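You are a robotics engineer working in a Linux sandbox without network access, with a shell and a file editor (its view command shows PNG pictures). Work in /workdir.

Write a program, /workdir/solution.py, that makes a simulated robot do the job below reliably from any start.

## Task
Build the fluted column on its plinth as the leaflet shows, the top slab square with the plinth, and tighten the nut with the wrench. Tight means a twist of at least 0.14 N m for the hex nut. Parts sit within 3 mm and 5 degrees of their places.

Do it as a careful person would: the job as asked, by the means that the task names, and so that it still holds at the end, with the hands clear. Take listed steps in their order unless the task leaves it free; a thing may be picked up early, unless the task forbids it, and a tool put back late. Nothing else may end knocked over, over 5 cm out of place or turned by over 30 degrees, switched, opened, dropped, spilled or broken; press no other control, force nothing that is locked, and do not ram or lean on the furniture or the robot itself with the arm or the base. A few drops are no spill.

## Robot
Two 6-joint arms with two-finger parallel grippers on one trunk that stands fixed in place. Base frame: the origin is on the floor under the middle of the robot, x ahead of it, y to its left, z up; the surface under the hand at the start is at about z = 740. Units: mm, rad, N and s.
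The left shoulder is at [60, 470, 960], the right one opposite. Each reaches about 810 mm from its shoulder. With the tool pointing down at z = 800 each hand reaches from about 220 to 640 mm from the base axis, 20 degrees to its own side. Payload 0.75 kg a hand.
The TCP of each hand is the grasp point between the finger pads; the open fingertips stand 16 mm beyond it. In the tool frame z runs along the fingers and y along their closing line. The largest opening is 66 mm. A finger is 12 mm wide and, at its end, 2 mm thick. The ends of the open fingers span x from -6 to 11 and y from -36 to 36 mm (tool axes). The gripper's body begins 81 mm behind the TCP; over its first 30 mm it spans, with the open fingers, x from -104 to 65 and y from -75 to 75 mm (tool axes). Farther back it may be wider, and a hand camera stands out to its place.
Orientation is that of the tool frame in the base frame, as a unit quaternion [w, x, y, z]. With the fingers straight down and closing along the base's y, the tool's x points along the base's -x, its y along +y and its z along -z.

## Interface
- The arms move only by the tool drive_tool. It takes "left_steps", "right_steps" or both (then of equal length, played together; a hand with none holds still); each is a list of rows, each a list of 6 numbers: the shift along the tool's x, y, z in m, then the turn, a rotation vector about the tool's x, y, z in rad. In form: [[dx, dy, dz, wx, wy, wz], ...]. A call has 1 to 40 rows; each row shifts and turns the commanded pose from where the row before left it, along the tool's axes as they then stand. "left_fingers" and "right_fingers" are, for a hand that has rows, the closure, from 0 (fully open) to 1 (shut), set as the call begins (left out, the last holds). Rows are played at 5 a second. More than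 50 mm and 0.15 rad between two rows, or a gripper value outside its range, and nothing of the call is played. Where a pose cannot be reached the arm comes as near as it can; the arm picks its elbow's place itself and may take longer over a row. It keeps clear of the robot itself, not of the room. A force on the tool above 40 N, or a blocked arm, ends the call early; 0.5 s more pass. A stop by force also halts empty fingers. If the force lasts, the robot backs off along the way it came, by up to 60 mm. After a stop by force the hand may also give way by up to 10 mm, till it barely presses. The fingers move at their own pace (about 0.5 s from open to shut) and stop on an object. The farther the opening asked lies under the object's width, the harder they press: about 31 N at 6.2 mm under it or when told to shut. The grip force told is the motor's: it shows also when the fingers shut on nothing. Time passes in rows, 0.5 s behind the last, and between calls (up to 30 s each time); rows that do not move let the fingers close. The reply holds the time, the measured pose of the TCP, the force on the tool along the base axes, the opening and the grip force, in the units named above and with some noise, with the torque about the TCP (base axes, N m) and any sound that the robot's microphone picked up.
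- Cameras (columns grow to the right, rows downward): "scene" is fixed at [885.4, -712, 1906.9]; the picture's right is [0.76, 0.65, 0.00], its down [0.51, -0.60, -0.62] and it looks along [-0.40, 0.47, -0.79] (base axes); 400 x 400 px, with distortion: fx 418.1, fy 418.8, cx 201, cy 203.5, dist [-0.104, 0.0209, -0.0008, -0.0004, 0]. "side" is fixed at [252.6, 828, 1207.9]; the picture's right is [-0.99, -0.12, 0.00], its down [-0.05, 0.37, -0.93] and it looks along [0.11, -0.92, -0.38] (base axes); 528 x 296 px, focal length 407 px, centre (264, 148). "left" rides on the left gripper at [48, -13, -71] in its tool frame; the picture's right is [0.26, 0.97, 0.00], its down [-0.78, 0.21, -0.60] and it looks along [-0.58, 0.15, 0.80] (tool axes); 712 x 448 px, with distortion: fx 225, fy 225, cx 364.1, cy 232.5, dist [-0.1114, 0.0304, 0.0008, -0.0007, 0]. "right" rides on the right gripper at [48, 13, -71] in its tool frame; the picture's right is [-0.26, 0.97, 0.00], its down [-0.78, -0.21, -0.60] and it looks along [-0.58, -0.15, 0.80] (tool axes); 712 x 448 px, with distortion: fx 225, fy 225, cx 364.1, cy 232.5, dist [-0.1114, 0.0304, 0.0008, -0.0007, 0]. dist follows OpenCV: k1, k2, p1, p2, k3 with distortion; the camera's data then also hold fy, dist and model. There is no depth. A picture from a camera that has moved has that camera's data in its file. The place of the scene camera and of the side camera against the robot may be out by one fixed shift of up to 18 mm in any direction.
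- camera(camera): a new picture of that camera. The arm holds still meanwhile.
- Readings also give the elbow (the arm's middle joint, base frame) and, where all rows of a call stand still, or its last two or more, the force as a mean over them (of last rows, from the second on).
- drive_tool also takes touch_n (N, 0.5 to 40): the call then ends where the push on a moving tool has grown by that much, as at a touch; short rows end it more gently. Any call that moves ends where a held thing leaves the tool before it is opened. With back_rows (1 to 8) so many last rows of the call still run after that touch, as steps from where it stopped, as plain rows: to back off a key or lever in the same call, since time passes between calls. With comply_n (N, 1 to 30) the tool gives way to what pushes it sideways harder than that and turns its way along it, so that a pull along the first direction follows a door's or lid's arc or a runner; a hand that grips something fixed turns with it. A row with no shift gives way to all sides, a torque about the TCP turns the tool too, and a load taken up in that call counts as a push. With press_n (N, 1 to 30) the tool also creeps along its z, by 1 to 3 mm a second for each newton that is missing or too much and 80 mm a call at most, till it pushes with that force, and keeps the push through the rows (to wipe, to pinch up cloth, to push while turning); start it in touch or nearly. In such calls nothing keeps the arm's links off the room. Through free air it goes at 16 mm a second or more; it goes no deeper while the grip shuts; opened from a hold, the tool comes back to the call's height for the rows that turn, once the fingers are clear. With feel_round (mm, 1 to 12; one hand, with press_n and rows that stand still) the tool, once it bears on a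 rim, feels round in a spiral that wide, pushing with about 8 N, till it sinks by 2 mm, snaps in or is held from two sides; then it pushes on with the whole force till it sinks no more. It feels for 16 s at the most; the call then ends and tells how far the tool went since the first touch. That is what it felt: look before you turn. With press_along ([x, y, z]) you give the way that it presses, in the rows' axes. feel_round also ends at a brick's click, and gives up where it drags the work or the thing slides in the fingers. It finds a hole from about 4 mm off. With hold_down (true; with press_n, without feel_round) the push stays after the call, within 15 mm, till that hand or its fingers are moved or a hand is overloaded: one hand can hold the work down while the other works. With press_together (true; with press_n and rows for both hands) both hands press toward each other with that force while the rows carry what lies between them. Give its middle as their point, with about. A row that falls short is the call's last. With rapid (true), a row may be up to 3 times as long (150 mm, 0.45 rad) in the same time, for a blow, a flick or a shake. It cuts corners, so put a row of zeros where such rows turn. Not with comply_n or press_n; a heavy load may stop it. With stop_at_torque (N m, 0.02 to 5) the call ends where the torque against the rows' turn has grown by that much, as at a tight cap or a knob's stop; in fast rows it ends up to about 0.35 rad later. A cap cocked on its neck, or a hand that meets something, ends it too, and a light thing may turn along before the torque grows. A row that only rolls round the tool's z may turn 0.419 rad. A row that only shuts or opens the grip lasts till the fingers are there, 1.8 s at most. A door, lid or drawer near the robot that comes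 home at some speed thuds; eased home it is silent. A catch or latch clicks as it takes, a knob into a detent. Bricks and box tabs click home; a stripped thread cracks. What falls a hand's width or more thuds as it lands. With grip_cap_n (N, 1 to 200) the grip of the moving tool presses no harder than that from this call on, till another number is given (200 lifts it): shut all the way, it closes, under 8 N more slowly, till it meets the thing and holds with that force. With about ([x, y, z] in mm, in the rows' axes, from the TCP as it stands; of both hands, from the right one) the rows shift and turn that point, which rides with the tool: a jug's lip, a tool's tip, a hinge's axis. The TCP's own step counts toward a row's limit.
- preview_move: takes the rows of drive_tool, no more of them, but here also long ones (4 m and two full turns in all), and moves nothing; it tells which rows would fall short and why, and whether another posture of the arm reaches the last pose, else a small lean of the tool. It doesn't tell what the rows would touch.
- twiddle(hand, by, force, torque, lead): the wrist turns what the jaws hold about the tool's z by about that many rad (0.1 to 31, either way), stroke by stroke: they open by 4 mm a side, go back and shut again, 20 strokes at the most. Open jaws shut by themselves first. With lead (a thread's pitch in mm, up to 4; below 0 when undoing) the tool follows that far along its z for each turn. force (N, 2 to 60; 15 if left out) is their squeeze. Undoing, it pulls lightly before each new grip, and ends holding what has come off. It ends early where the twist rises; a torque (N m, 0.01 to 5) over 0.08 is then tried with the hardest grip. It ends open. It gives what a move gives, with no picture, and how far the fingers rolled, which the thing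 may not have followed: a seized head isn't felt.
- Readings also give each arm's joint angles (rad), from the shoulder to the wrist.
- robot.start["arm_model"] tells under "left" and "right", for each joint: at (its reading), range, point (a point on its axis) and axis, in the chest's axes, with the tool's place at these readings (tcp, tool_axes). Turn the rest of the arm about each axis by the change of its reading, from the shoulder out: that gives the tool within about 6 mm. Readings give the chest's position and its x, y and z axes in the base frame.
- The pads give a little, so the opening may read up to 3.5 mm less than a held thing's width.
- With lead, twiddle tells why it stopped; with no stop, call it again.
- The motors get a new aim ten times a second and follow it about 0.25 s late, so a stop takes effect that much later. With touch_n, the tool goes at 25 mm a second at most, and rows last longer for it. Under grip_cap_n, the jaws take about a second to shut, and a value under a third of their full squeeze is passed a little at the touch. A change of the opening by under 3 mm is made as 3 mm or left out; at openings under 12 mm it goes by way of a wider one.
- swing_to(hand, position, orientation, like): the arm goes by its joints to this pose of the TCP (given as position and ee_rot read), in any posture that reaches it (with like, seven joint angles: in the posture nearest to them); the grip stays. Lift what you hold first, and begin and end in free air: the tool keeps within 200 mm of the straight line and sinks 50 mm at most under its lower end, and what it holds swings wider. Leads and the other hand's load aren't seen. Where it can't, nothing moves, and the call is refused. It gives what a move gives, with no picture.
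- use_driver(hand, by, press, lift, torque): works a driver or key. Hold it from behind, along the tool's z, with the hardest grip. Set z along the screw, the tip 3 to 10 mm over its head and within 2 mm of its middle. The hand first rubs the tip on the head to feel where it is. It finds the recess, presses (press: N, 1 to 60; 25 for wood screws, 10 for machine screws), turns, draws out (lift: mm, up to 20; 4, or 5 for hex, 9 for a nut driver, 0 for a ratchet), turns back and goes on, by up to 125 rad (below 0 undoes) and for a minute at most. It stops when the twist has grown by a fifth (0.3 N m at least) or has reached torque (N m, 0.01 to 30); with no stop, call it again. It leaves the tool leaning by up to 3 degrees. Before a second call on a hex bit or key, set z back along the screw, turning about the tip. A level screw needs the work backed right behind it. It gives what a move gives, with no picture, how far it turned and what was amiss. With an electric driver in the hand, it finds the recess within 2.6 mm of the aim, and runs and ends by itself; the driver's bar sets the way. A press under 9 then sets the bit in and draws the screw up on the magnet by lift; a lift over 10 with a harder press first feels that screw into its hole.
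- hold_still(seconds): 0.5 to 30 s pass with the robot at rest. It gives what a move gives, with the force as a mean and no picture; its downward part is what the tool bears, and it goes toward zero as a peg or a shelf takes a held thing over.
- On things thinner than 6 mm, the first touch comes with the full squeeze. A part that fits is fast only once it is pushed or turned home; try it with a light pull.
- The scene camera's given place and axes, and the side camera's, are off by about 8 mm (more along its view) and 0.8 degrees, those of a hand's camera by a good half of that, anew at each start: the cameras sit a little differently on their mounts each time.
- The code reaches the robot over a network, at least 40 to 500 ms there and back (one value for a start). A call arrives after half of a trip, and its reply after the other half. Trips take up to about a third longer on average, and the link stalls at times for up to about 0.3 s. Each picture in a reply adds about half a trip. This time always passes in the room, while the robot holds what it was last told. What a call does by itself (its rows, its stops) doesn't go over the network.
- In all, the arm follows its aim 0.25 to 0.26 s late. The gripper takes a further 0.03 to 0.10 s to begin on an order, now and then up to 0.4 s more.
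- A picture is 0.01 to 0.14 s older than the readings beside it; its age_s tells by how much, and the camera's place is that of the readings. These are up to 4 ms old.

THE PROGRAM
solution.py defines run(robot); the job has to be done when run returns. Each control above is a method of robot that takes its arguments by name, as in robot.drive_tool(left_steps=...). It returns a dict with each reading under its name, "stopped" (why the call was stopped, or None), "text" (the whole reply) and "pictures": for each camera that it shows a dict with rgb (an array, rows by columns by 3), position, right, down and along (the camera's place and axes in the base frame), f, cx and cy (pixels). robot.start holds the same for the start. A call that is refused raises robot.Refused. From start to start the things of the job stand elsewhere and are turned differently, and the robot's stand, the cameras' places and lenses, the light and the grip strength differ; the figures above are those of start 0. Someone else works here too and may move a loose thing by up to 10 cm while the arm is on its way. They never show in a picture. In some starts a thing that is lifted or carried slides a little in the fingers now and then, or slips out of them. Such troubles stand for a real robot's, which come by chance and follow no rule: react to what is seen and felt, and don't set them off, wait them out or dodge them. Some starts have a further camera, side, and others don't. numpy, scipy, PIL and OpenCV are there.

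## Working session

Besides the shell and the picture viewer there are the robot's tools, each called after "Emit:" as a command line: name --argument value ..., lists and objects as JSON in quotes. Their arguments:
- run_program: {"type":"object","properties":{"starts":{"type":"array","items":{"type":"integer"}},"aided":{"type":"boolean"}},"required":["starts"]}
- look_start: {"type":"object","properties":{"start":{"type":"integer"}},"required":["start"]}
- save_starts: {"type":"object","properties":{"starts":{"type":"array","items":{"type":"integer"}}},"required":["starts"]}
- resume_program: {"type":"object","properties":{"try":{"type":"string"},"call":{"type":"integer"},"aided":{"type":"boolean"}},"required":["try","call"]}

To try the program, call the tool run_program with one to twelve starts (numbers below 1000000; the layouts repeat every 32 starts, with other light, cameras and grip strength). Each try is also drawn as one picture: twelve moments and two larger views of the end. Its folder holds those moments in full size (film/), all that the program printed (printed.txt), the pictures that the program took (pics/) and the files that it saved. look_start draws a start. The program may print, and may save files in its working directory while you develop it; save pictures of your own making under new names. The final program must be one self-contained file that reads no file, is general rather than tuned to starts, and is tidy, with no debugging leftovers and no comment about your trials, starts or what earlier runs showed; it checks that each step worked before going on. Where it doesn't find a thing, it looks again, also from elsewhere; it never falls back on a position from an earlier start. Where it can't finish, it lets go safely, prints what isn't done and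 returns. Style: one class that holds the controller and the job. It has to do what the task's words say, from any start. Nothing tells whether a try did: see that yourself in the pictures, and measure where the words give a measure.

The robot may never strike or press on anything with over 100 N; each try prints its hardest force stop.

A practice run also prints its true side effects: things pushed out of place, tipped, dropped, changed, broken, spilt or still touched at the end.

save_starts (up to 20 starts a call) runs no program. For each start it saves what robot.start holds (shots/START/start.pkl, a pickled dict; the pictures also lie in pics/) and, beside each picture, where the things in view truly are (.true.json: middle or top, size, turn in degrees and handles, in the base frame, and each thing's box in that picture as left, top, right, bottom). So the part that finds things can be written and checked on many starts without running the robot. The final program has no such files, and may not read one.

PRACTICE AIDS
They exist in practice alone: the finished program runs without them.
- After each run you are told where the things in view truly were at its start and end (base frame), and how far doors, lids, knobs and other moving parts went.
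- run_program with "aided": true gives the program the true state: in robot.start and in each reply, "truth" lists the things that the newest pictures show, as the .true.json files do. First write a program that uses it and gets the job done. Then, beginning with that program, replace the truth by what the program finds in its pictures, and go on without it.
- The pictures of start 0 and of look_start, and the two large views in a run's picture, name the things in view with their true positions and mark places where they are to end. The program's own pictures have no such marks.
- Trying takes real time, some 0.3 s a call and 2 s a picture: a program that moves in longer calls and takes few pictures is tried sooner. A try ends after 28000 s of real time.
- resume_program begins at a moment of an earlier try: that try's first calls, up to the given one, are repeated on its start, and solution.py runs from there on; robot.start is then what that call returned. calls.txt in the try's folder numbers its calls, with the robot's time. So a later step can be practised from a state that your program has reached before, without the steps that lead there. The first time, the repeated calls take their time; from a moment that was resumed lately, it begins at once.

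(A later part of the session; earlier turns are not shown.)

```bash
cd /workdir && wc -l src/*.py && cat src/70_job.py
```

```text
   304 src/10_geom.py
    39 src/15_hand.py
   203 src/20_plan.py
   211 src/25_mesh.py
   137 src/30_parts.py
   143 src/40_find.py
   393 src/50_ctrl.py
   138 src/55_stock.py
   306 src/60_carry.py
   231 src/70_job.py
    85 src/80_run.py
  2190 total

    # ------------------------------------------------------------ the steps of the job

    def on_plinth(self, z):
        return self.plinth.pose @ shift(z=z)

    def off_axis(self, pose):
        return np.linalg.norm((pose[:3, 3] - self.plinth.pose[:3, 3])[:2])

    def seat(self, hand, seat, allowed):
        """Lets the load go; it counts as fitted if it is seen within so many mm (across, up) and degrees (tilt, turn)."""
        part = self.held[hand]
        off = self.let_go(hand, seat)
        if (np.abs([np.hypot(*off[:2]), off[2], *np.degrees([np.hypot(*off[3:5]), off[5]])]) < allowed).all():
            part.fitted, part.pose = seat, seat @ rot_z(off[5])

    def fit_base_ring(self):
        part = self.loose(BASE_RING)[0]
        heights = (32, 32, 7, 3) if self.off_axis(part.pose) < 25 else (205, 32, 110, 7, 3)
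        carry = self.bring(part, [([seat @ shift(z=z) for z in heights], 0)
                                  for seat in alike(BASE_RING, self.on_plinth(PLINTH_TOP))])
        seat = carry.way[-1] @ shift(z=-3)
        self.guide(carry.hand, [seat @ shift(z=8)], [0.5, 0.5, 1.0, 0.7, 0.7, 5])
        drop = max(STEP_TOP - PLINTH_TOP + 0.3 - self.fingertip_level(carry.hand), 1)
        self.guide(carry.hand, [seat @ shift(z=drop)], [0.6, 0.6, 1.2, 1.5, 1.5, 5], speed=2, tries=3, touching=True)
        self.seat(carry.hand, seat, [2.2, 1.7, 1.6, 180])

    def fingertip_level(self, hand):
        """The height of the fingertips' lower corner in the load's own axes."""
        return apply(inv(self.held[hand].in_hand), TIP + [[TIP_HALF, 0, 0], [-TIP_HALF, 0, 0]])[:, 2].min()

    def slot(self, k):
        return self.plinth.pose @ rot_z(k * np.pi / 4) @ shift(SLOT_RADIUS, 0, STEP_TOP)

    def fit_stave(self):
        """Stands the next stave in a slot: of all pairings of staves with slots, a pair that is easy now."""
        for part in self.loose():
            if part.kind is not STAVE and self.setbacks < 2 and self.hemmed_in_later(part):
                self.bring(part, [])
        staves = self.loose(STAVE)
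        slots = [slot for slot in map(self.slot, range(8))
                 if all(gap(part.fitted, slot)[0] > 8 for part in self.parts if part.fitted is not None)]
        astray = [part for part in staves if self.off_axis(part.pose) < 65]
        if astray:
            staves, slots = astray[:1], [min(slots, key=lambda slot: gap(slot, astray[0].pose)[0])]
        ways = [[([slot @ shift(22, 0, 34)] * 2 + [slot @ shift(-0.8, 0, 22), slot @ shift(-0.7, 0, drop)], extra)
                 for drop, extra in ((3, 0), (10, 1))] for slot in slots]
        puts = [self.puts(staves[0], way, ignoring=staves) for way in ways]
        ideal = np.array([carry_costs(self.takes(part, ignoring=staves), puts) for part in staves])
        puts = [self.puts(Part(STAVE, None), way) for way in ways]
        present = np.array([carry_costs(self.takes(part), puts) for part in staves])
        urgent = np.array([self.hemmed_in_later(part) for part in staves])[:, None]
        i, j = min(zip(*linear_sum_assignment(ideal + 0.3 * present)), key=lambda pair: (present - 0.5 * ideal - 12 * urgent)[pair])
        carry = self.bring(staves[i], ways[j])
        hand, way = carry.hand, carry.way
        self.guide(hand, [way[2] @ shift(6)], [2, 1.0, 1.5, 0.6, 0.8, 2], tries=3)
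        self.guide(hand, [way[2]], [0.7, 0.7, 1.4, 0.4, 0.5, 1.2], speed=3, tries=6, touching=True)
        self.guide(hand, [way[3]], [1.5, 0.8, 1.8, 0.5, 0.6, 1.5], speed=3, tries=4, touching=True)
        self.seat(hand, slots[j], [2.8, 3.0, 1.3, 4])

    def fit_top_ring(self, kind):
        """Slips a ring over the tenons like a lid, the side away from the fingers first, and lets it slide home."""
        part = self.loose(kind)[0]
        seat_height = COLLAR_TOP + sum(below.height for below in LEAFLET_ORDER[LEAFLET_ORDER.index(NECK_RING):LEAFLET_ORDER.index(kind)])
        steep = min(deg(12), np.arcsin((TENON_TOP - seat_height - 2) / kind.outer))
        hooking = [shift(-3, 0, z) @ rot_y(-steep) for z in (32, 4 + kind.outer * np.sin(steep), 2)]
        tops = alike(kind, self.on_plinth(TENON_TOP) @ rot_z(DRAG))[::max(kind.turns // 8, 1)]
        carry = self.bring(part, [([top @ step for step in hooking + [shift(z=1.5)]], 0) for top in tops])
        hand, top = carry.hand, carry.way[-1] @ shift(z=-1.5)
        depth = min(self.fingertip_level(hand) - 0.3, 4)
        closing = [shift(-1.5, 0, 0) @ rot_y(-steep), shift(0.6, 0, -2.2) @ rot_y(-0.55 * steep),
                   shift(0.6, 0, -2 - depth) @ rot_y(-deg(3))]
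        self.guide(hand, [top @ shift(z=5) @ hooking[2]], [1.0, 0.5, 1.2, 0.7, 1, 2], speed=3)
        self.guide(hand, [top @ hooking[2]], [1.0, 0.4, 1.2, 0.7, 1, 2], speed=2, tries=4, touching=True)
        self.guide(hand, [top @ step for step in closing], [1.2, 1.2, 0.9, 1.5, 1.5, 3], speed=1.2, tries=2, touching=True)
        self.seat(hand, top @ shift(z=seat_height - TENON_TOP), [3.5, 4, 3, 3.5 if kind is SLAB else 180])

    def thread_on(self, hand, top, depth):
        """Lowers the load's hole over the rod's tip by so much; top is its pose on the tip."""
        for attempt in range(5):
            aside = shift(*self.rng.normal(0, 0.4 * min(attempt, 2), 2))
            self.guide(hand, [top @ aside @ shift(z=2.5)], [0.4, 0.4, 0.9, 0.8, 0.8, 2], speed=4)
            self.guide(hand, [top @ aside @ shift(z=-depth)], [1, 1, 1, 1, 1, 2], speed=1.5, tries=0, touching=True)
            self.gauge(hand)
            if (inv(top) @ self.load_pose(hand))[2, 3] < -depth / 2:
                return
            self.guide(hand, [top @ shift(z=6)], [2, 2, 2, 2, 2, 3], speed=3, tries=0)
            self.gauge(hand)
        raise Trouble(f"the {self.held[hand].kind.name} does not go onto the rod")

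    def fit_strap(self):
        part, seats = self.loose(STRAP)[0], alike(STRAP, self.on_plinth(SLAB_TOP) @ rot_z(np.pi / 2 + DRAG))
        heights = (26, 26, 8, 1) if self.off_axis(part.pose) < 8 else (32, 23, 8, 1)
        carry = self.bring(part, [([seat @ shift(z=z) for z in heights], 0) for seat in seats])
        seat = carry.way[-1] @ shift(z=-1)
        self.thread_on(carry.hand, seat @ shift(z=ROD_TOP - SLAB_TOP), 5.5)
        self.guide(carry.hand, [seat @ shift(z=1.5)], [1.5, 1.5, 1.2, 1.5, 1.5, 0.8], speed=2.5, tries=4, touching=True)
        self.seat(carry.hand, seat, [3.5, 6, 4, 3])

    def start_nut(self):
        """Sets the nut on the rod's thread and gives it its first turn."""
        part, tops = self.loose(NUT)[0], [self.on_plinth(ROD_TOP) @ rot_z(yaw) for yaw in deg(np.arange(0, 360, 15))]
        ways = [([top @ shift(z=20), top @ shift(z=7)] + [top @ shift(z=-4) @ rot_z(-a) for a in deg(np.arange(0, sweep + 1, 30))], extra)
                for top in tops for sweep, extra in ((120, 0), (60, 1.5))]
        carry = self.bring(part, ways)
        hand, sweep = carry.hand, deg(30) * (len(carry.way) - 3)
        self.thread_on(hand, carry.way[2] @ shift(z=4), 4.7)
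        seat = carry.way[2] @ shift(z=-0.7)
        with suppress(Trouble):
            self.swivel(hand, self.local @ seat, inv(part.in_hand), 0, -sweep, PITCH * sweep / (2 * np.pi))
        self.seat(hand, seat @ rot_z(-sweep), [2.5, 3.0, 8, 180])

    def nut_on_rod(self):
        return next(part for part in self.column() if part.kind is NUT)

    def spot_nut(self, nut, view):
        """Finds the nut's height and turn on the rod; returns how far (rad) it is turned from where it was thought."""
        self.local = self.sight(view)
        view.move(inv(self.local))
        fit = best_fit(NUT.mesh, [nut.pose @ rot_z(a) for a in deg([0, 20, -20])], [view], [0.7, 0.7, 1.5, 0.03, 0.03, 0.2],
                       self.blockers([nut]))
        if fit.score < 0.3:
            raise Trouble("the nut is not to be seen on the rod")
        off = wrap(heading(inv(nut.pose) @ fit.pose), np.pi / 3)
        nut.pose = self.on_plinth(fit.pose[2, 3] - self.plinth.pose[2, 3]) @ rot_z(heading(inv(self.plinth.pose) @ nut.pose) + off)
        nut.fitted = nut.pose
        return off

    def plan_strokes(self, nut):
        """The hand and grasp, the nut's pose at the start of a stroke, and the widest sweep that is easy."""
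        solids, best = self.standing([nut], sunk=4), None
        for sweep, hand, pose in itertools.product(deg([180, 120, 60]), SIDE, alike(NUT, nut.pose)):
            station = Station(hand, NUT, [pose @ rot_z(-a) for a in np.linspace(sweep + 0.05, -0.15, 9)], solids, 8, self.whim(NUT))
            for k in np.argsort(station.bound):
                rest = NUT.grasps[k].cost + 10 / sweep
                if station.bound[k] + rest < (best.cost if best else np.inf) and np.isfinite(station.cost(k)):
                    best = Record(cost=station.bound[k] + rest, hand=hand, grasp=NUT.grasps[k], start=pose, sweep=sweep)
        if not best:
            raise Trouble("no hand can turn the nut")
        return best

    def spin(self, hand, axis, hold, start, stop):
        """Grips the nut lightly, turns it from one angle toward the other and lets go; returns the angle reached."""
        T = axis @ rot_z(start) @ hold
        self.slide(hand, T, speed=3, rest=1, learn=False)
        self.settle(hand, T, shift(*TIP), [1.5, 1.2, 1.1, 2, 2, 3], tries=2, learn=False)
        self.fingers(hand, 0, rest=2, grip_cap_n=LIGHT_GRIP)
        try:
            self.swivel(hand, axis, hold, start, stop, PITCH * (start - stop) / (2 * np.pi))
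        except Trouble:
            stop = (start + stop) / 2 + heading(rot_z(-(start + stop) / 2) @ inv(axis) @ self.tool(hand) @ inv(hold))
        self.fingers(hand, NUT_CLEAR, grip_cap_n=200)
        return stop

    def run_nut_down(self):
        """Spins the nut down to the strap.  The last strokes are odd twelfths of a turn, so its flats show if it stays behind."""
        nut = self.nut_on_rod()
        plan, twelfth = self.plan_strokes(nut), deg(30)
        hand, tool = plan.hand, plan.grasp.tool
        nut.pose = plan.start
        self.park(OTHER[hand])
        self.fingers(hand, NUT_CLEAR)
        self.travel(hand, inverse(hand, nut.pose @ shift(z=16) @ tool))
        self.slide(hand, nut.pose @ shift(z=4) @ tool, rest=2)
        self.spot_nut(nut, self.picture(hand))
        heights, stalls = [], 0
        while stalls < 2:
            heights.append(nut.pose[2, 3] - self.plinth.pose[2, 3] - STRAP_TOP)
            left = np.median(heights[-3:])
            if len(heights) > 100 or (len(heights) > 16 and left > 1.5 and np.median(heights[-16:-13]) - left < 0.8):
                raise Trouble("the nut does not run down")
            level = shift(z=nut.pose[2, 3] - plan.start[2, 3]) @ plan.start
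            start = wrap(heading(inv(level) @ nut.pose) + twelfth / 2, 2 * twelfth) - twelfth / 2
            count = max(round((start + plan.sweep) / twelfth - 0.3), 1)
            if left < 0.6 + plan.sweep / 4:
                count = 3 if count >= 3 and not stalls else 1
            stop = self.spin(hand, self.local @ level, shift(z=-np.clip(left - 1.2, -0.4, 2)) @ tool, start, start - count * twelfth)
            level = level @ shift(z=PITCH * (stop - start) / (2 * np.pi))
            anew = wrap(stop + twelfth / 2, 2 * twelfth) - twelfth / 2
            self.swivel(hand, self.local @ level @ shift(z=2.5), tool, stop, anew, -1.0, deg(7.8), rest=2)
            self.trail[hand] = [shift(z=25) @ self.tool(hand)]
            nut.pose = level @ rot_z(anew)
            behind = self.spot_nut(nut, self.picture(hand))
            stalls = stalls + 1 if abs(behind) > deg(11) and left < 1.5 else 0
        self.withdraw(hand)
        self.snug, self.turned = True, 0.0

    def twist_felt(self, hand):
        """The clockwise twist (N m) on the load, from the last joint's torque and from how far that joint trails."""
        axis, trailing = self.tool(hand)[:3, 2], SIDE[hand] * (self.read_joints(hand) - self.command[hand])[5]
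        return ((ROLL_STIFFNESS * trailing - axis @ self.reply[hand + "_wrist_torque"]) / 2 - ROLL_FRICTION) / abs(axis[2])

    def pull_spanner(self, hand, axis, start, stop):
        """Turns the spanner in small steps from one angle toward the other, until the nut is tight; returns the angle reached."""
        tool, twists, step = inv(self.held[hand].in_hand), [0.0], deg(5)
        while start - step > stop - 0.01 and not self.tight:
            self.swivel(hand, self.local @ axis, tool, start, start - step, step=step / 2.5, rest=2)
            start -= step
            if self.off_axis(self.load_pose(hand)) < 4.0 or self.twist_felt(hand) > 0.1:
                self.turned += step
            twists.append(self.twist_felt(hand))
            self.tight = min(twists[-2:]) > (TIGHT if self.turned > TIGHT_TURN else 1.7 * TIGHT)
        return start

    def tighten(self):
        """Sets the spanner on the nut's flats and turns it, stroke by stroke, until the twist is felt."""
        nut, part, beside, flats = self.nut_on_rod(), self.loose(SPANNER)[0], shift(-22, 0, 6), deg(31.5)
        jaws = [(nut.pose @ shift(z=1.0) @ rot_z(flats + k * deg(15)), k % 4 / 4) for k in range(24)]
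        carry = self.bring(part, [([jaw @ shift(z=20) @ beside, jaw @ beside]
                                   + [jaw @ rot_z(-a) @ shift(x) for a in np.linspace(0, sweep, 4) for x in (-20, 0)], lost + narrow)
                                  for jaw, lost in jaws for sweep, narrow in ((deg(105), 0), (deg(75), 1.5))])
        hand, first = carry.hand, carry.way[3]
        last, angle = heading(inv(first) @ carry.way[-1]), 0.0
        for stroke in range(8):
            start = -((heading(inv(nut.pose) @ first) - flats + 0.01) % deg(60)) + 0.01
            if abs(start - angle) > 0.02:
                self.swivel(hand, self.local @ first, beside @ inv(part.in_hand), angle, start, rest=2)
                self.gauge(hand)
            self.guide(hand, [first @ rot_z(start) @ shift(-16)], [1.5, 0.5, 0.7, 1, 0.7, 0.8], speed=2.5, tries=7)
            self.guide(hand, [first @ rot_z(start)], [1.2, 1.2, 1.2, 1, 1, 1], speed=2, tries=1, touching=True)
            try:
                self.pull_spanner(hand, first, start, last)
            finally:
                angle = heading(inv(first) @ self.load_pose(hand)) + deg(4.7)
                jaw, tool = self.local @ first @ rot_z(angle), inv(part.in_hand)
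                nut.pose = nut.fitted = first @ rot_z(angle - deg(30)) @ shift(z=-1.0)
                self.withdraw(hand, jaw @ tool, jaw @ shift(-20) @ tool, jaw @ beside @ tool, speed=3)
            if self.tight:
                self.withdraw(hand, shift(z=20) @ self.tool(hand))
                return self.unload(hand)
        raise Trouble("the nut does not come tight")
```

```bash
cd /workdir && cat src/60_carry.py
```

```text
    # ------------------------------------------------------------ planning a carry

    def loose(self, kind=None):
        return [part for part in self.parts if (kind is None or part.kind is kind) and part.fitted is None]

    def column(self):
        return [part for part in self.parts if part.fitted is not None]

    def whim(self, kind):
        """Random extra costs for a kind's grasps, so that what went wrong is tried in another way."""
        return self.rng.uniform(0, min(self.setbacks, 3), len(kind.grasps)) + self.rng.uniform(0, min(self.setbacks, 3))

    def takes(self, part, ignoring=(), besides=()):
        """Stations for taking a part from where it lies."""
        solids = self.standing([part, *ignoring], sunk=4) + moved(part.kind.solids, part.pose) + list(besides)
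        return [Station(hand, part.kind, [shift(z=LIFT) @ pose, pose], solids, TAKE_PLAY, self.whim(part.kind))
                for hand in SIDE for pose in alike(part.kind, part.pose)]

    def column_to_come(self, kind):
        """The solids of the column as it may stand by the time that a part of this kind is due."""
        return moved([SHAFT] + [CAPITAL] * (kind is not STAVE), self.plinth.pose)

    def hemmed_in_later(self, part):
        """Whether a part will be much harder to reach once the column stands."""
        own = np.array([hold.cost for hold in part.kind.grasps])
        now, later = (min(*[(costs + own).min() for costs in cheapest(self.takes(part, self.loose(), besides), len(own)).values()], 20)
                      for besides in ([], self.column_to_come(part.kind)))
        return later > max(now + 3.5, 8) and self.off_axis(part.pose) > 65

    def puts(self, part, ways, ignoring=()):
        """Stations for bringing a part along one of these ways, each a list of its poses and an extra cost."""
        solids, balls = self.standing([part, *ignoring], sunk=4), part.kind.balls
        loose = [s for other in self.loose() if other not in (part, *ignoring) for s in moved(other.kind.solids, other.pose)]
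        return [Station(hand, part.kind, way, solids, PUT_PLAY, extra) for way, extra in ways for hand in SIDE
                if clearances(apply(way[1], balls[:, :3]), balls[:, 3], loose, 9).min() > 4]

    def free_spots(self, part, stance, away):
        """Poses of a part in this stance on bare places, at least that far from the plinth, each with a cost for being cramped."""
        mesh, spots, solids = part.kind.mesh, at_height(SPOTS, self.table), self.standing([part])[1:]
        stance = shift(*-apply(stance, mesh.middle)[:2]) @ stance
        radius = np.linalg.norm(apply(stance, mesh.points)[:, :2], axis=1).max()
        room = np.minimum(clearances(spots + 6 * UP, radius, solids, 90), 0.6 * clearances(spots + 120 * UP, radius, solids, 150))
        keep = (room > 22) & (np.linalg.norm(spots - self.plinth.pose[:3, 3], axis=1) > away) & (self.survey.margin(spots) > radius + 20)
        return [(shift(*spot) @ rot_z(yaw) @ stance, 60 / spare) for spot, spare in zip(spots[keep], room[keep])
                for yaw in deg(np.arange(0, 360 / part.kind.turns, 30))]

    def stops(self, part, stance, away, ignoring):
        """For each free spot its cost, and the stations for setting a part down there and for taking it up again."""
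        kind = part.kind
        solids = self.standing([part, *ignoring], sunk=4) + self.column_to_come(kind)
        return [(cramped, [Station(hand, kind, [shift(z=LIFT) @ pose] * 2 + [pose], solids + moved(kind.solids, rest), TAKE_PLAY)
                           for hand in SIDE for pose in alike(kind, rest)])
                for rest, cramped in self.free_spots(part, stance, away)]

    def staged(self, part, takes, puts=None, away=140, ignoring=(), stance=np.eye(4)):
        """The cheapest carry to a bare place, from which another grasp leads on to one of the puts."""
        own = np.array([hold.cost for hold in part.kind.grasps])
        ends = [cheapest(stations, len(own)) for stations in (takes, puts) if stations is not None]
        if not all(np.isfinite(list(end.values())).any() for end in ends):
            return None
        options = [(sum(min((stop.bound + end[stop.hand] + own).min() for stop in stops) for end in ends) + cramped, cramped, stops)
                   for cramped, stops in self.stops(part, stance, away, ignoring)]
        best = None
        for bound, cramped, stops in sorted(options, key=lambda option: option[0])[:60]:
            if bound + 0.7 >= (best.cost if best else np.inf):
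                break
            legs = [best_carry(takes, stops, 60)] + ([best_carry(stops, puts, 60)] if puts else [])
            if all(legs) and sum(leg.cost for leg in legs) + cramped < (best.cost if best else np.inf):
                best = legs[0]
                best.cost, best.staged = sum(leg.cost for leg in legs) + cramped, True
        return best

    def relaid(self, part, takes, ignoring):
        """The carry that lays a lying stave down again in such a way that it can be stood up from there."""
        upright = [stop for cramped, stops in self.stops(part, np.eye(4), 140, ignoring)[::7] for stop in stops]
        return self.staged(part, takes, upright, 140, ignoring, levelled(STAVE.mesh, part.pose, 0))

    def route(self, part, ways, ignoring=(), regrip=1.5):
        """The next carry that gets a part onto one of these ways, or nearer to that; None if there is none.

        Without ways, the part is to go to a bare place."""
        takes = self.takes(part, ignoring)
        puts = self.puts(part, ways, ignoring) if ways else None
        direct = best_carry(takes, puts or [])
        if puts == [] or (direct and direct.cost < AWKWARD + regrip):
            return direct
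        staged = self.staged(part, takes, puts, 140 if ways else 240, ignoring)
        if not direct and part.kind is STAVE and part.pose[2, 2] < 0.7 and (not staged or staged.cost > 3 * AWKWARD + regrip):
            return self.relaid(part, takes, ignoring) or staged
        return staged if staged and (not direct or staged.cost + regrip < direct.cost) else direct

    def burdens(self, part):
        """The loose parts that lie on this one."""
        raised = [s for z in range(6, 25, 4) for s in moved(part.kind.solids, shift(z=z) @ part.pose)]
        return [other for other in self.loose()
                if other is not part and clearances(apply(other.pose, other.kind.balls[:, :3]), 0.0, raised, 3).min() < 2.5
                and apply(other.pose, other.kind.mesh.middle)[2] > apply(part.pose, part.kind.mesh.middle)[2] - 3]

    def in_the_way(self, part, ways):
        """The loose parts that have to go before this one can be carried; none if that would not help."""
        ends = np.array([part.pose[:3, 3]] + [way[-1][:3, 3] for way, _ in ways[:1]])
        near = sorted((other for other in self.loose() if other is not part),
                      key=lambda other: np.linalg.norm(ends - other.pose[:3, 3] - other.kind.height / 2 * UP, axis=1).min() - other.kind.height)[:5]
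        groups = itertools.chain(*(itertools.combinations(near, count) for count in (1, 2)), [near])
        if self.route(part, ways, near, regrip=np.inf):
            return next((group for group in groups if self.route(part, ways, group, regrip=np.inf)), near)
        return []

    # ------------------------------------------------------------ carrying

    def sight(self, view):
        """How far the column so far seems moved in this picture, by what is left of the arm's errors."""
        column = [(part.kind.mesh, part.pose) for part in self.column()]
        others = [(part.kind.mesh, view.tools[hand] @ part.in_hand) for hand, part in self.held.items() if part]
        others += [(part.kind.mesh, part.pose) for part in self.loose() if part.in_hand is None]
        pivot = self.on_plinth(np.clip(view.eye[2] - TABLE - 100, 0, ROD_TOP))
        fit = fit_pose(joined(column, pivot), pivot, [view], [1.5, 1.5, 1.0, 0.002, 0.002, 0.003], (7, 4, 2.5), others)
        return fit.pose @ inv(pivot) if fit.score > 0.3 and fit.count > 40 else np.eye(4)

    def check(self, part, views, slack, depth):
        """Fits a part's pose to close pictures, which have to show it within about so many mm across and in height."""
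        mesh = part.kind.mesh
        across = np.linalg.norm(((mesh.points - mesh.middle) @ part.pose[:2, :3].T), axis=1).max()
        fit = fit_on_level(mesh, part.pose, views, slack, depth, 0.001 if is_level(part.pose) else 1.5 / mesh.radius,
                           0.02 + 0.6 * slack / across, (10, 5, 3), self.blockers([part]))
        if fit.score < SEEN:
            raise Trouble(f"the {part.kind.name} is not where it was expected")
        part.pose = fit.pose @ (rot_z(heading(inv(fit.pose) @ part.pose)) if part.kind.turns == ROUND else np.eye(4))
        return fit

    def take(self, part, carry, lift=LIFT):
        """Picks the part up, after two close looks at it."""
        hand, hold = carry.hand, carry.grasp
        self.park(OTHER[hand])
        self.fingers(hand, hold.width + 2 * carry.play)
        part.pose = carry.start
        self.travel(hand, inverse(hand, part.pose @ hold.tool @ shift(z=-BACK_OFF)))
        views = [self.picture(hand)]
        self.check(part, views, 2.0, 0.7)
        self.slide(hand, part.pose @ hold.tool @ shift(z=-18), rest=2)
        views.append(self.picture(hand))
        self.check(part, views, 1.2, 1.5)
        T = part.pose @ hold.tool
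        self.slide(hand, T, speed=4, rest=1)
        self.settle(hand, T, shift(*TIP), [1.2, 0.9, 0.9, 1.5, 2, 1.5], tries=4, learn=False)
        self.fingers(hand, 0, rest=2)
        if not (hold.width - 4.5 if lift == LIFT else 4) < self.width(hand) < hold.width + 4:
            raise Trouble(f"the {part.kind.name} is not between the fingers")
        part.in_hand = inv(self.tool(hand)) @ part.pose
        part.in_hand[1, 3] -= apply(part.in_hand @ hold.tool, TIP)[1]
        part.fitted, self.held[hand] = None, part
        if part.kind is SPANNER and self.spanner_home is None:
            self.spanner_home = part.pose
        self.withdraw(hand, shift(z=lift) @ self.tool(hand))

    def gauge(self, hand, within=0.8):
        """Finds how the load sits in the fingers; the other hand looks too if it has slid and the own camera leaves doubt."""
        part, views = self.held[hand], [self.picture(hand)]
        mesh, expected, others = part.kind.mesh, part.in_hand, self.blockers()
        pivot = inv(expected) @ shift(*TIP)
        loosely = spread_about(pivot, [1.5, 0.7, 2.0, 0.06, 0.06, 0.06])
        slid = [expected @ pivot @ twist_pose(step * sign) @ inv(pivot) for step in np.diag([0, 0, 5, 0.15, 0.15, 0.15])[2:] for sign in (-1, 1)]
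        firm = fit_pose(mesh, expected, views, spread_about(pivot, [0.6, 0.5, 0.6, 0.025, 0.004, 0.025]), (8, 4, 3), others, carrier=hand)
        fit = best_fit(mesh, [expected] + slid, views, loosely, others, hand)
        fit = firm if firm.score > max(0.45, fit.score - 0.03) else fit
        part.in_hand = fit.pose
        self.local = self.sight(views[0])
        for attempt in range(2):
            if fit is firm or (fit.score > 0.45 and fit.doubt[:2].max() < within):
                break
            view = self.look_at(OTHER[hand], apply(self.tool(hand) @ fit.pose, mesh.middle * 0.5), 130 + mesh.radius / 2,
                                unlike=[view.eye for view in views])
            if view:
                view.move(self.local @ inv(self.sight(view)))
                views.append(view)
                fit = best_fit(mesh, [fit.pose, expected] + slid, views, loosely, others, hand)
                part.in_hand = fit.pose
        if fit.score < 0.3:
            part.in_hand = expected
            raise Trouble(f"the {part.kind.name} is not to be seen in the hand")
        if part.kind.turns == ROUND:
            part.in_hand = part.in_hand @ rot_z(heading(inv(part.in_hand) @ expected))
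        return fit

    def guide(self, hand, poses, allowed, speed=5.0, tries=10, touching=False):
        """Brings the load straight through these poses; returns what is still amiss at the last, in its own axes."""
        part = self.held[hand]
        way = [self.local @ pose @ inv(part.in_hand) for pose in poses]
        self.slide(hand, *way, speed=speed, rest=1, learn=not touching)
        return self.settle(hand, way[-1], part.in_hand, allowed, tries, learn=not touching)

    def load_pose(self, hand):
        return inv(self.local) @ self.tool(hand) @ self.held[hand].in_hand

    def convey(self, hand, way):
        """Takes the load to the second pose of its way and finds how it sits in the hand."""
        tool = inv(self.held[hand].in_hand)
        self.travel(hand, inverse(hand, way[0] @ tool))
        if gap(*way[:2])[0] > 1:
            self.slide(hand, way[1] @ tool, speed=14, rest=2)
        self.gauge(hand)

    def release(self, hand, resting, play=PUT_PLAY + 1):
        part = self.held[hand]
        part.pose, part.in_hand, self.held[hand] = resting, None, None
        self.trail[hand] = [self.tool(hand) @ shift(z=-BACK_OFF)]
        self.fingers(hand, self.width(hand) + 2 * play, rest=3)
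        self.withdraw(hand, rest=2)

    def let_go(self, hand, resting):
        """Opens the fingers a little, backs them off the load, and returns how far from that pose it has come to rest."""
        part, released = self.held[hand], self.load_pose(hand)
        self.release(hand, resting)
        view = self.picture(hand)
        view.move(inv(self.sight(view)))
        starts = [between(resting, released, share) for share in np.linspace(0, 1, int(gap(resting, released)[0] / 6) + 2)]
        fit = best_fit(part.kind.mesh, starts, [view], [1.2, 1.2, 1.5, 0.02, 0.02, 0.04], self.blockers([part]))
        if fit.score < 0.3:
            raise Trouble(f"the {part.kind.name} did not stay where it was put")
        part.pose = fit.pose
        return pose_twist(inv(resting) @ fit.pose)

    def lower(self, hand, resting):
        self.local = np.eye(4)
        self.guide(hand, [shift(z=6) @ resting], [3, 3, 1.5, 0.5, 0.5, 3], tries=5)
        self.guide(hand, [resting], [3, 3, 1.2, 0.8, 0.8, 3], speed=2, tries=2, touching=True)
        self.let_go(hand, resting)

    def set_down(self, hand, way):
        self.convey(hand, way)
        self.lower(hand, way[-1])

    def unload(self, hand):
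        """Sets the load down in the grasp that it has: the spanner where it was first found, else on a bare place if there is one."""
        part = self.held[hand]
        as_held = Record(grasps=[Record(tool=inv(part.in_hand), width=self.width(hand))])
        places = self.free_spots(part, np.eye(4), 140) + self.free_spots(part, levelled(part.kind.mesh, part.pose, 0), 140)
        solids = self.standing(sunk=4)
        stations = [Station(hand, as_held, [shift(z=LIFT) @ pose] * 2 + [pose], solids, PUT_PLAY, extra)
                    for pose, extra in places + [(self.spanner_home, -20) if part.kind is SPANNER else (part.pose, 20)]]
        for station in sorted(stations, key=lambda station: station.bound[0])[:80]:
            if np.isfinite(station.bound[0]) and np.isfinite(station.cost(0)):
                self.travel(hand, inverse(hand, station.way[0] @ inv(part.in_hand)))
                with suppress(Trouble):
                    self.gauge(hand)
                return self.lower(hand, station.way[-1])
        raise Trouble(f"there is no place to set the {part.kind.name} down")

    def set_aside(self, group):
        """Carries one of these parts to a bare place; False if none of them can be carried."""
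        for part in group:
            carry = None if self.burdens(part) else self.route(part, [])
            if carry:
                self.take(part, carry)
                self.set_down(carry.hand, carry.way)
                return True
        return False

    def tug_clear(self, part):
        """Drags a part that is hemmed in, by whatever of it the fingers can reach, to where there is more room."""
        ends, balls = Record(grasps=getattr(part.kind, "tugs", [])), part.kind.balls
        solids, lowest = self.standing([part], sunk=4), apply(part.pose, part.kind.mesh.points)[:, 2].min()
        around = [s for s in self.standing([part]) if s.pose[2, 3] + np.abs(s.pose[2, :3]) @ s.half > lowest + 3.5]
        drags, carries = [], []
        for step, length in itertools.product(at_height(circle(1, 16), 0), (25, 50, 90)):
            way = [shift(*step * length * share) for share in np.linspace(0, 1, 6)]
            room = np.array([clearances(apply(T @ part.pose, balls[:, :3]), balls[:, 3], around, 60).min() for T in way])
            middle = apply(way[-1] @ part.pose, part.kind.mesh.middle)
            if room.min() > min(room[0], 5) - 0.5 and room[-1] > 18 and self.survey.margin(middle) > part.kind.mesh.radius:
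                far = min(np.linalg.norm((middle - shoulder)[:2]) for shoulder in SHOULDER.values())
                drags.append((way, 60 / room[-1] + 300 / max(clearances(middle + 120 * UP, 0.0, around, 110), 1) + length / 50
                              + max(far - 550, 0) / 15))
        for pose in alike(part.kind, part.pose) if ends.grasps else []:
            carries.append(best_carry([Station(hand, ends, [pose], solids, 3.0, self.whim(ends)) for hand in SIDE],
                                      [Station(hand, ends, [T @ pose for T in way], solids, 3.0, cost)
                                       for way, cost in drags for hand in SIDE]))
        carry = min(filter(None, carries), key=lambda carry: carry.cost, default=None)
        if not carry:
            raise Trouble(f"there is no way to carry the {part.kind.name}")
        self.take(part, carry, lift=2)
        self.local = np.eye(4)
        self.slide(carry.hand, shift(*(carry.way[-1] - carry.start)[:3, 3]) @ self.tool(carry.hand), speed=5, learn=False)
        self.let_go(carry.hand, self.load_pose(carry.hand))

    def bring(self, part, ways):
        """Fetches a part onto one of these ways, or else to a bare place; clears the way or changes the grasp where need be."""
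        regrip = 1.5
        for attempt in range(7):
            if part.kind is NUT:
                self.inspect_nut(part)
            burdens = self.burdens(part)
            carry = None if burdens else self.route(part, ways, regrip=regrip)
            if not carry:
                if not self.set_aside(burdens or self.in_the_way(part, ways)):
                    self.tug_clear(burdens[0] if burdens else part)
                continue
            self.take(part, carry)
            if not carry.staged:
                self.convey(carry.hand, carry.way)
                return carry
            self.set_down(carry.hand, carry.way)
            if not ways:
                return carry
            regrip += 5
        raise Trouble(f"the {part.kind.name} could not be fetched")
```

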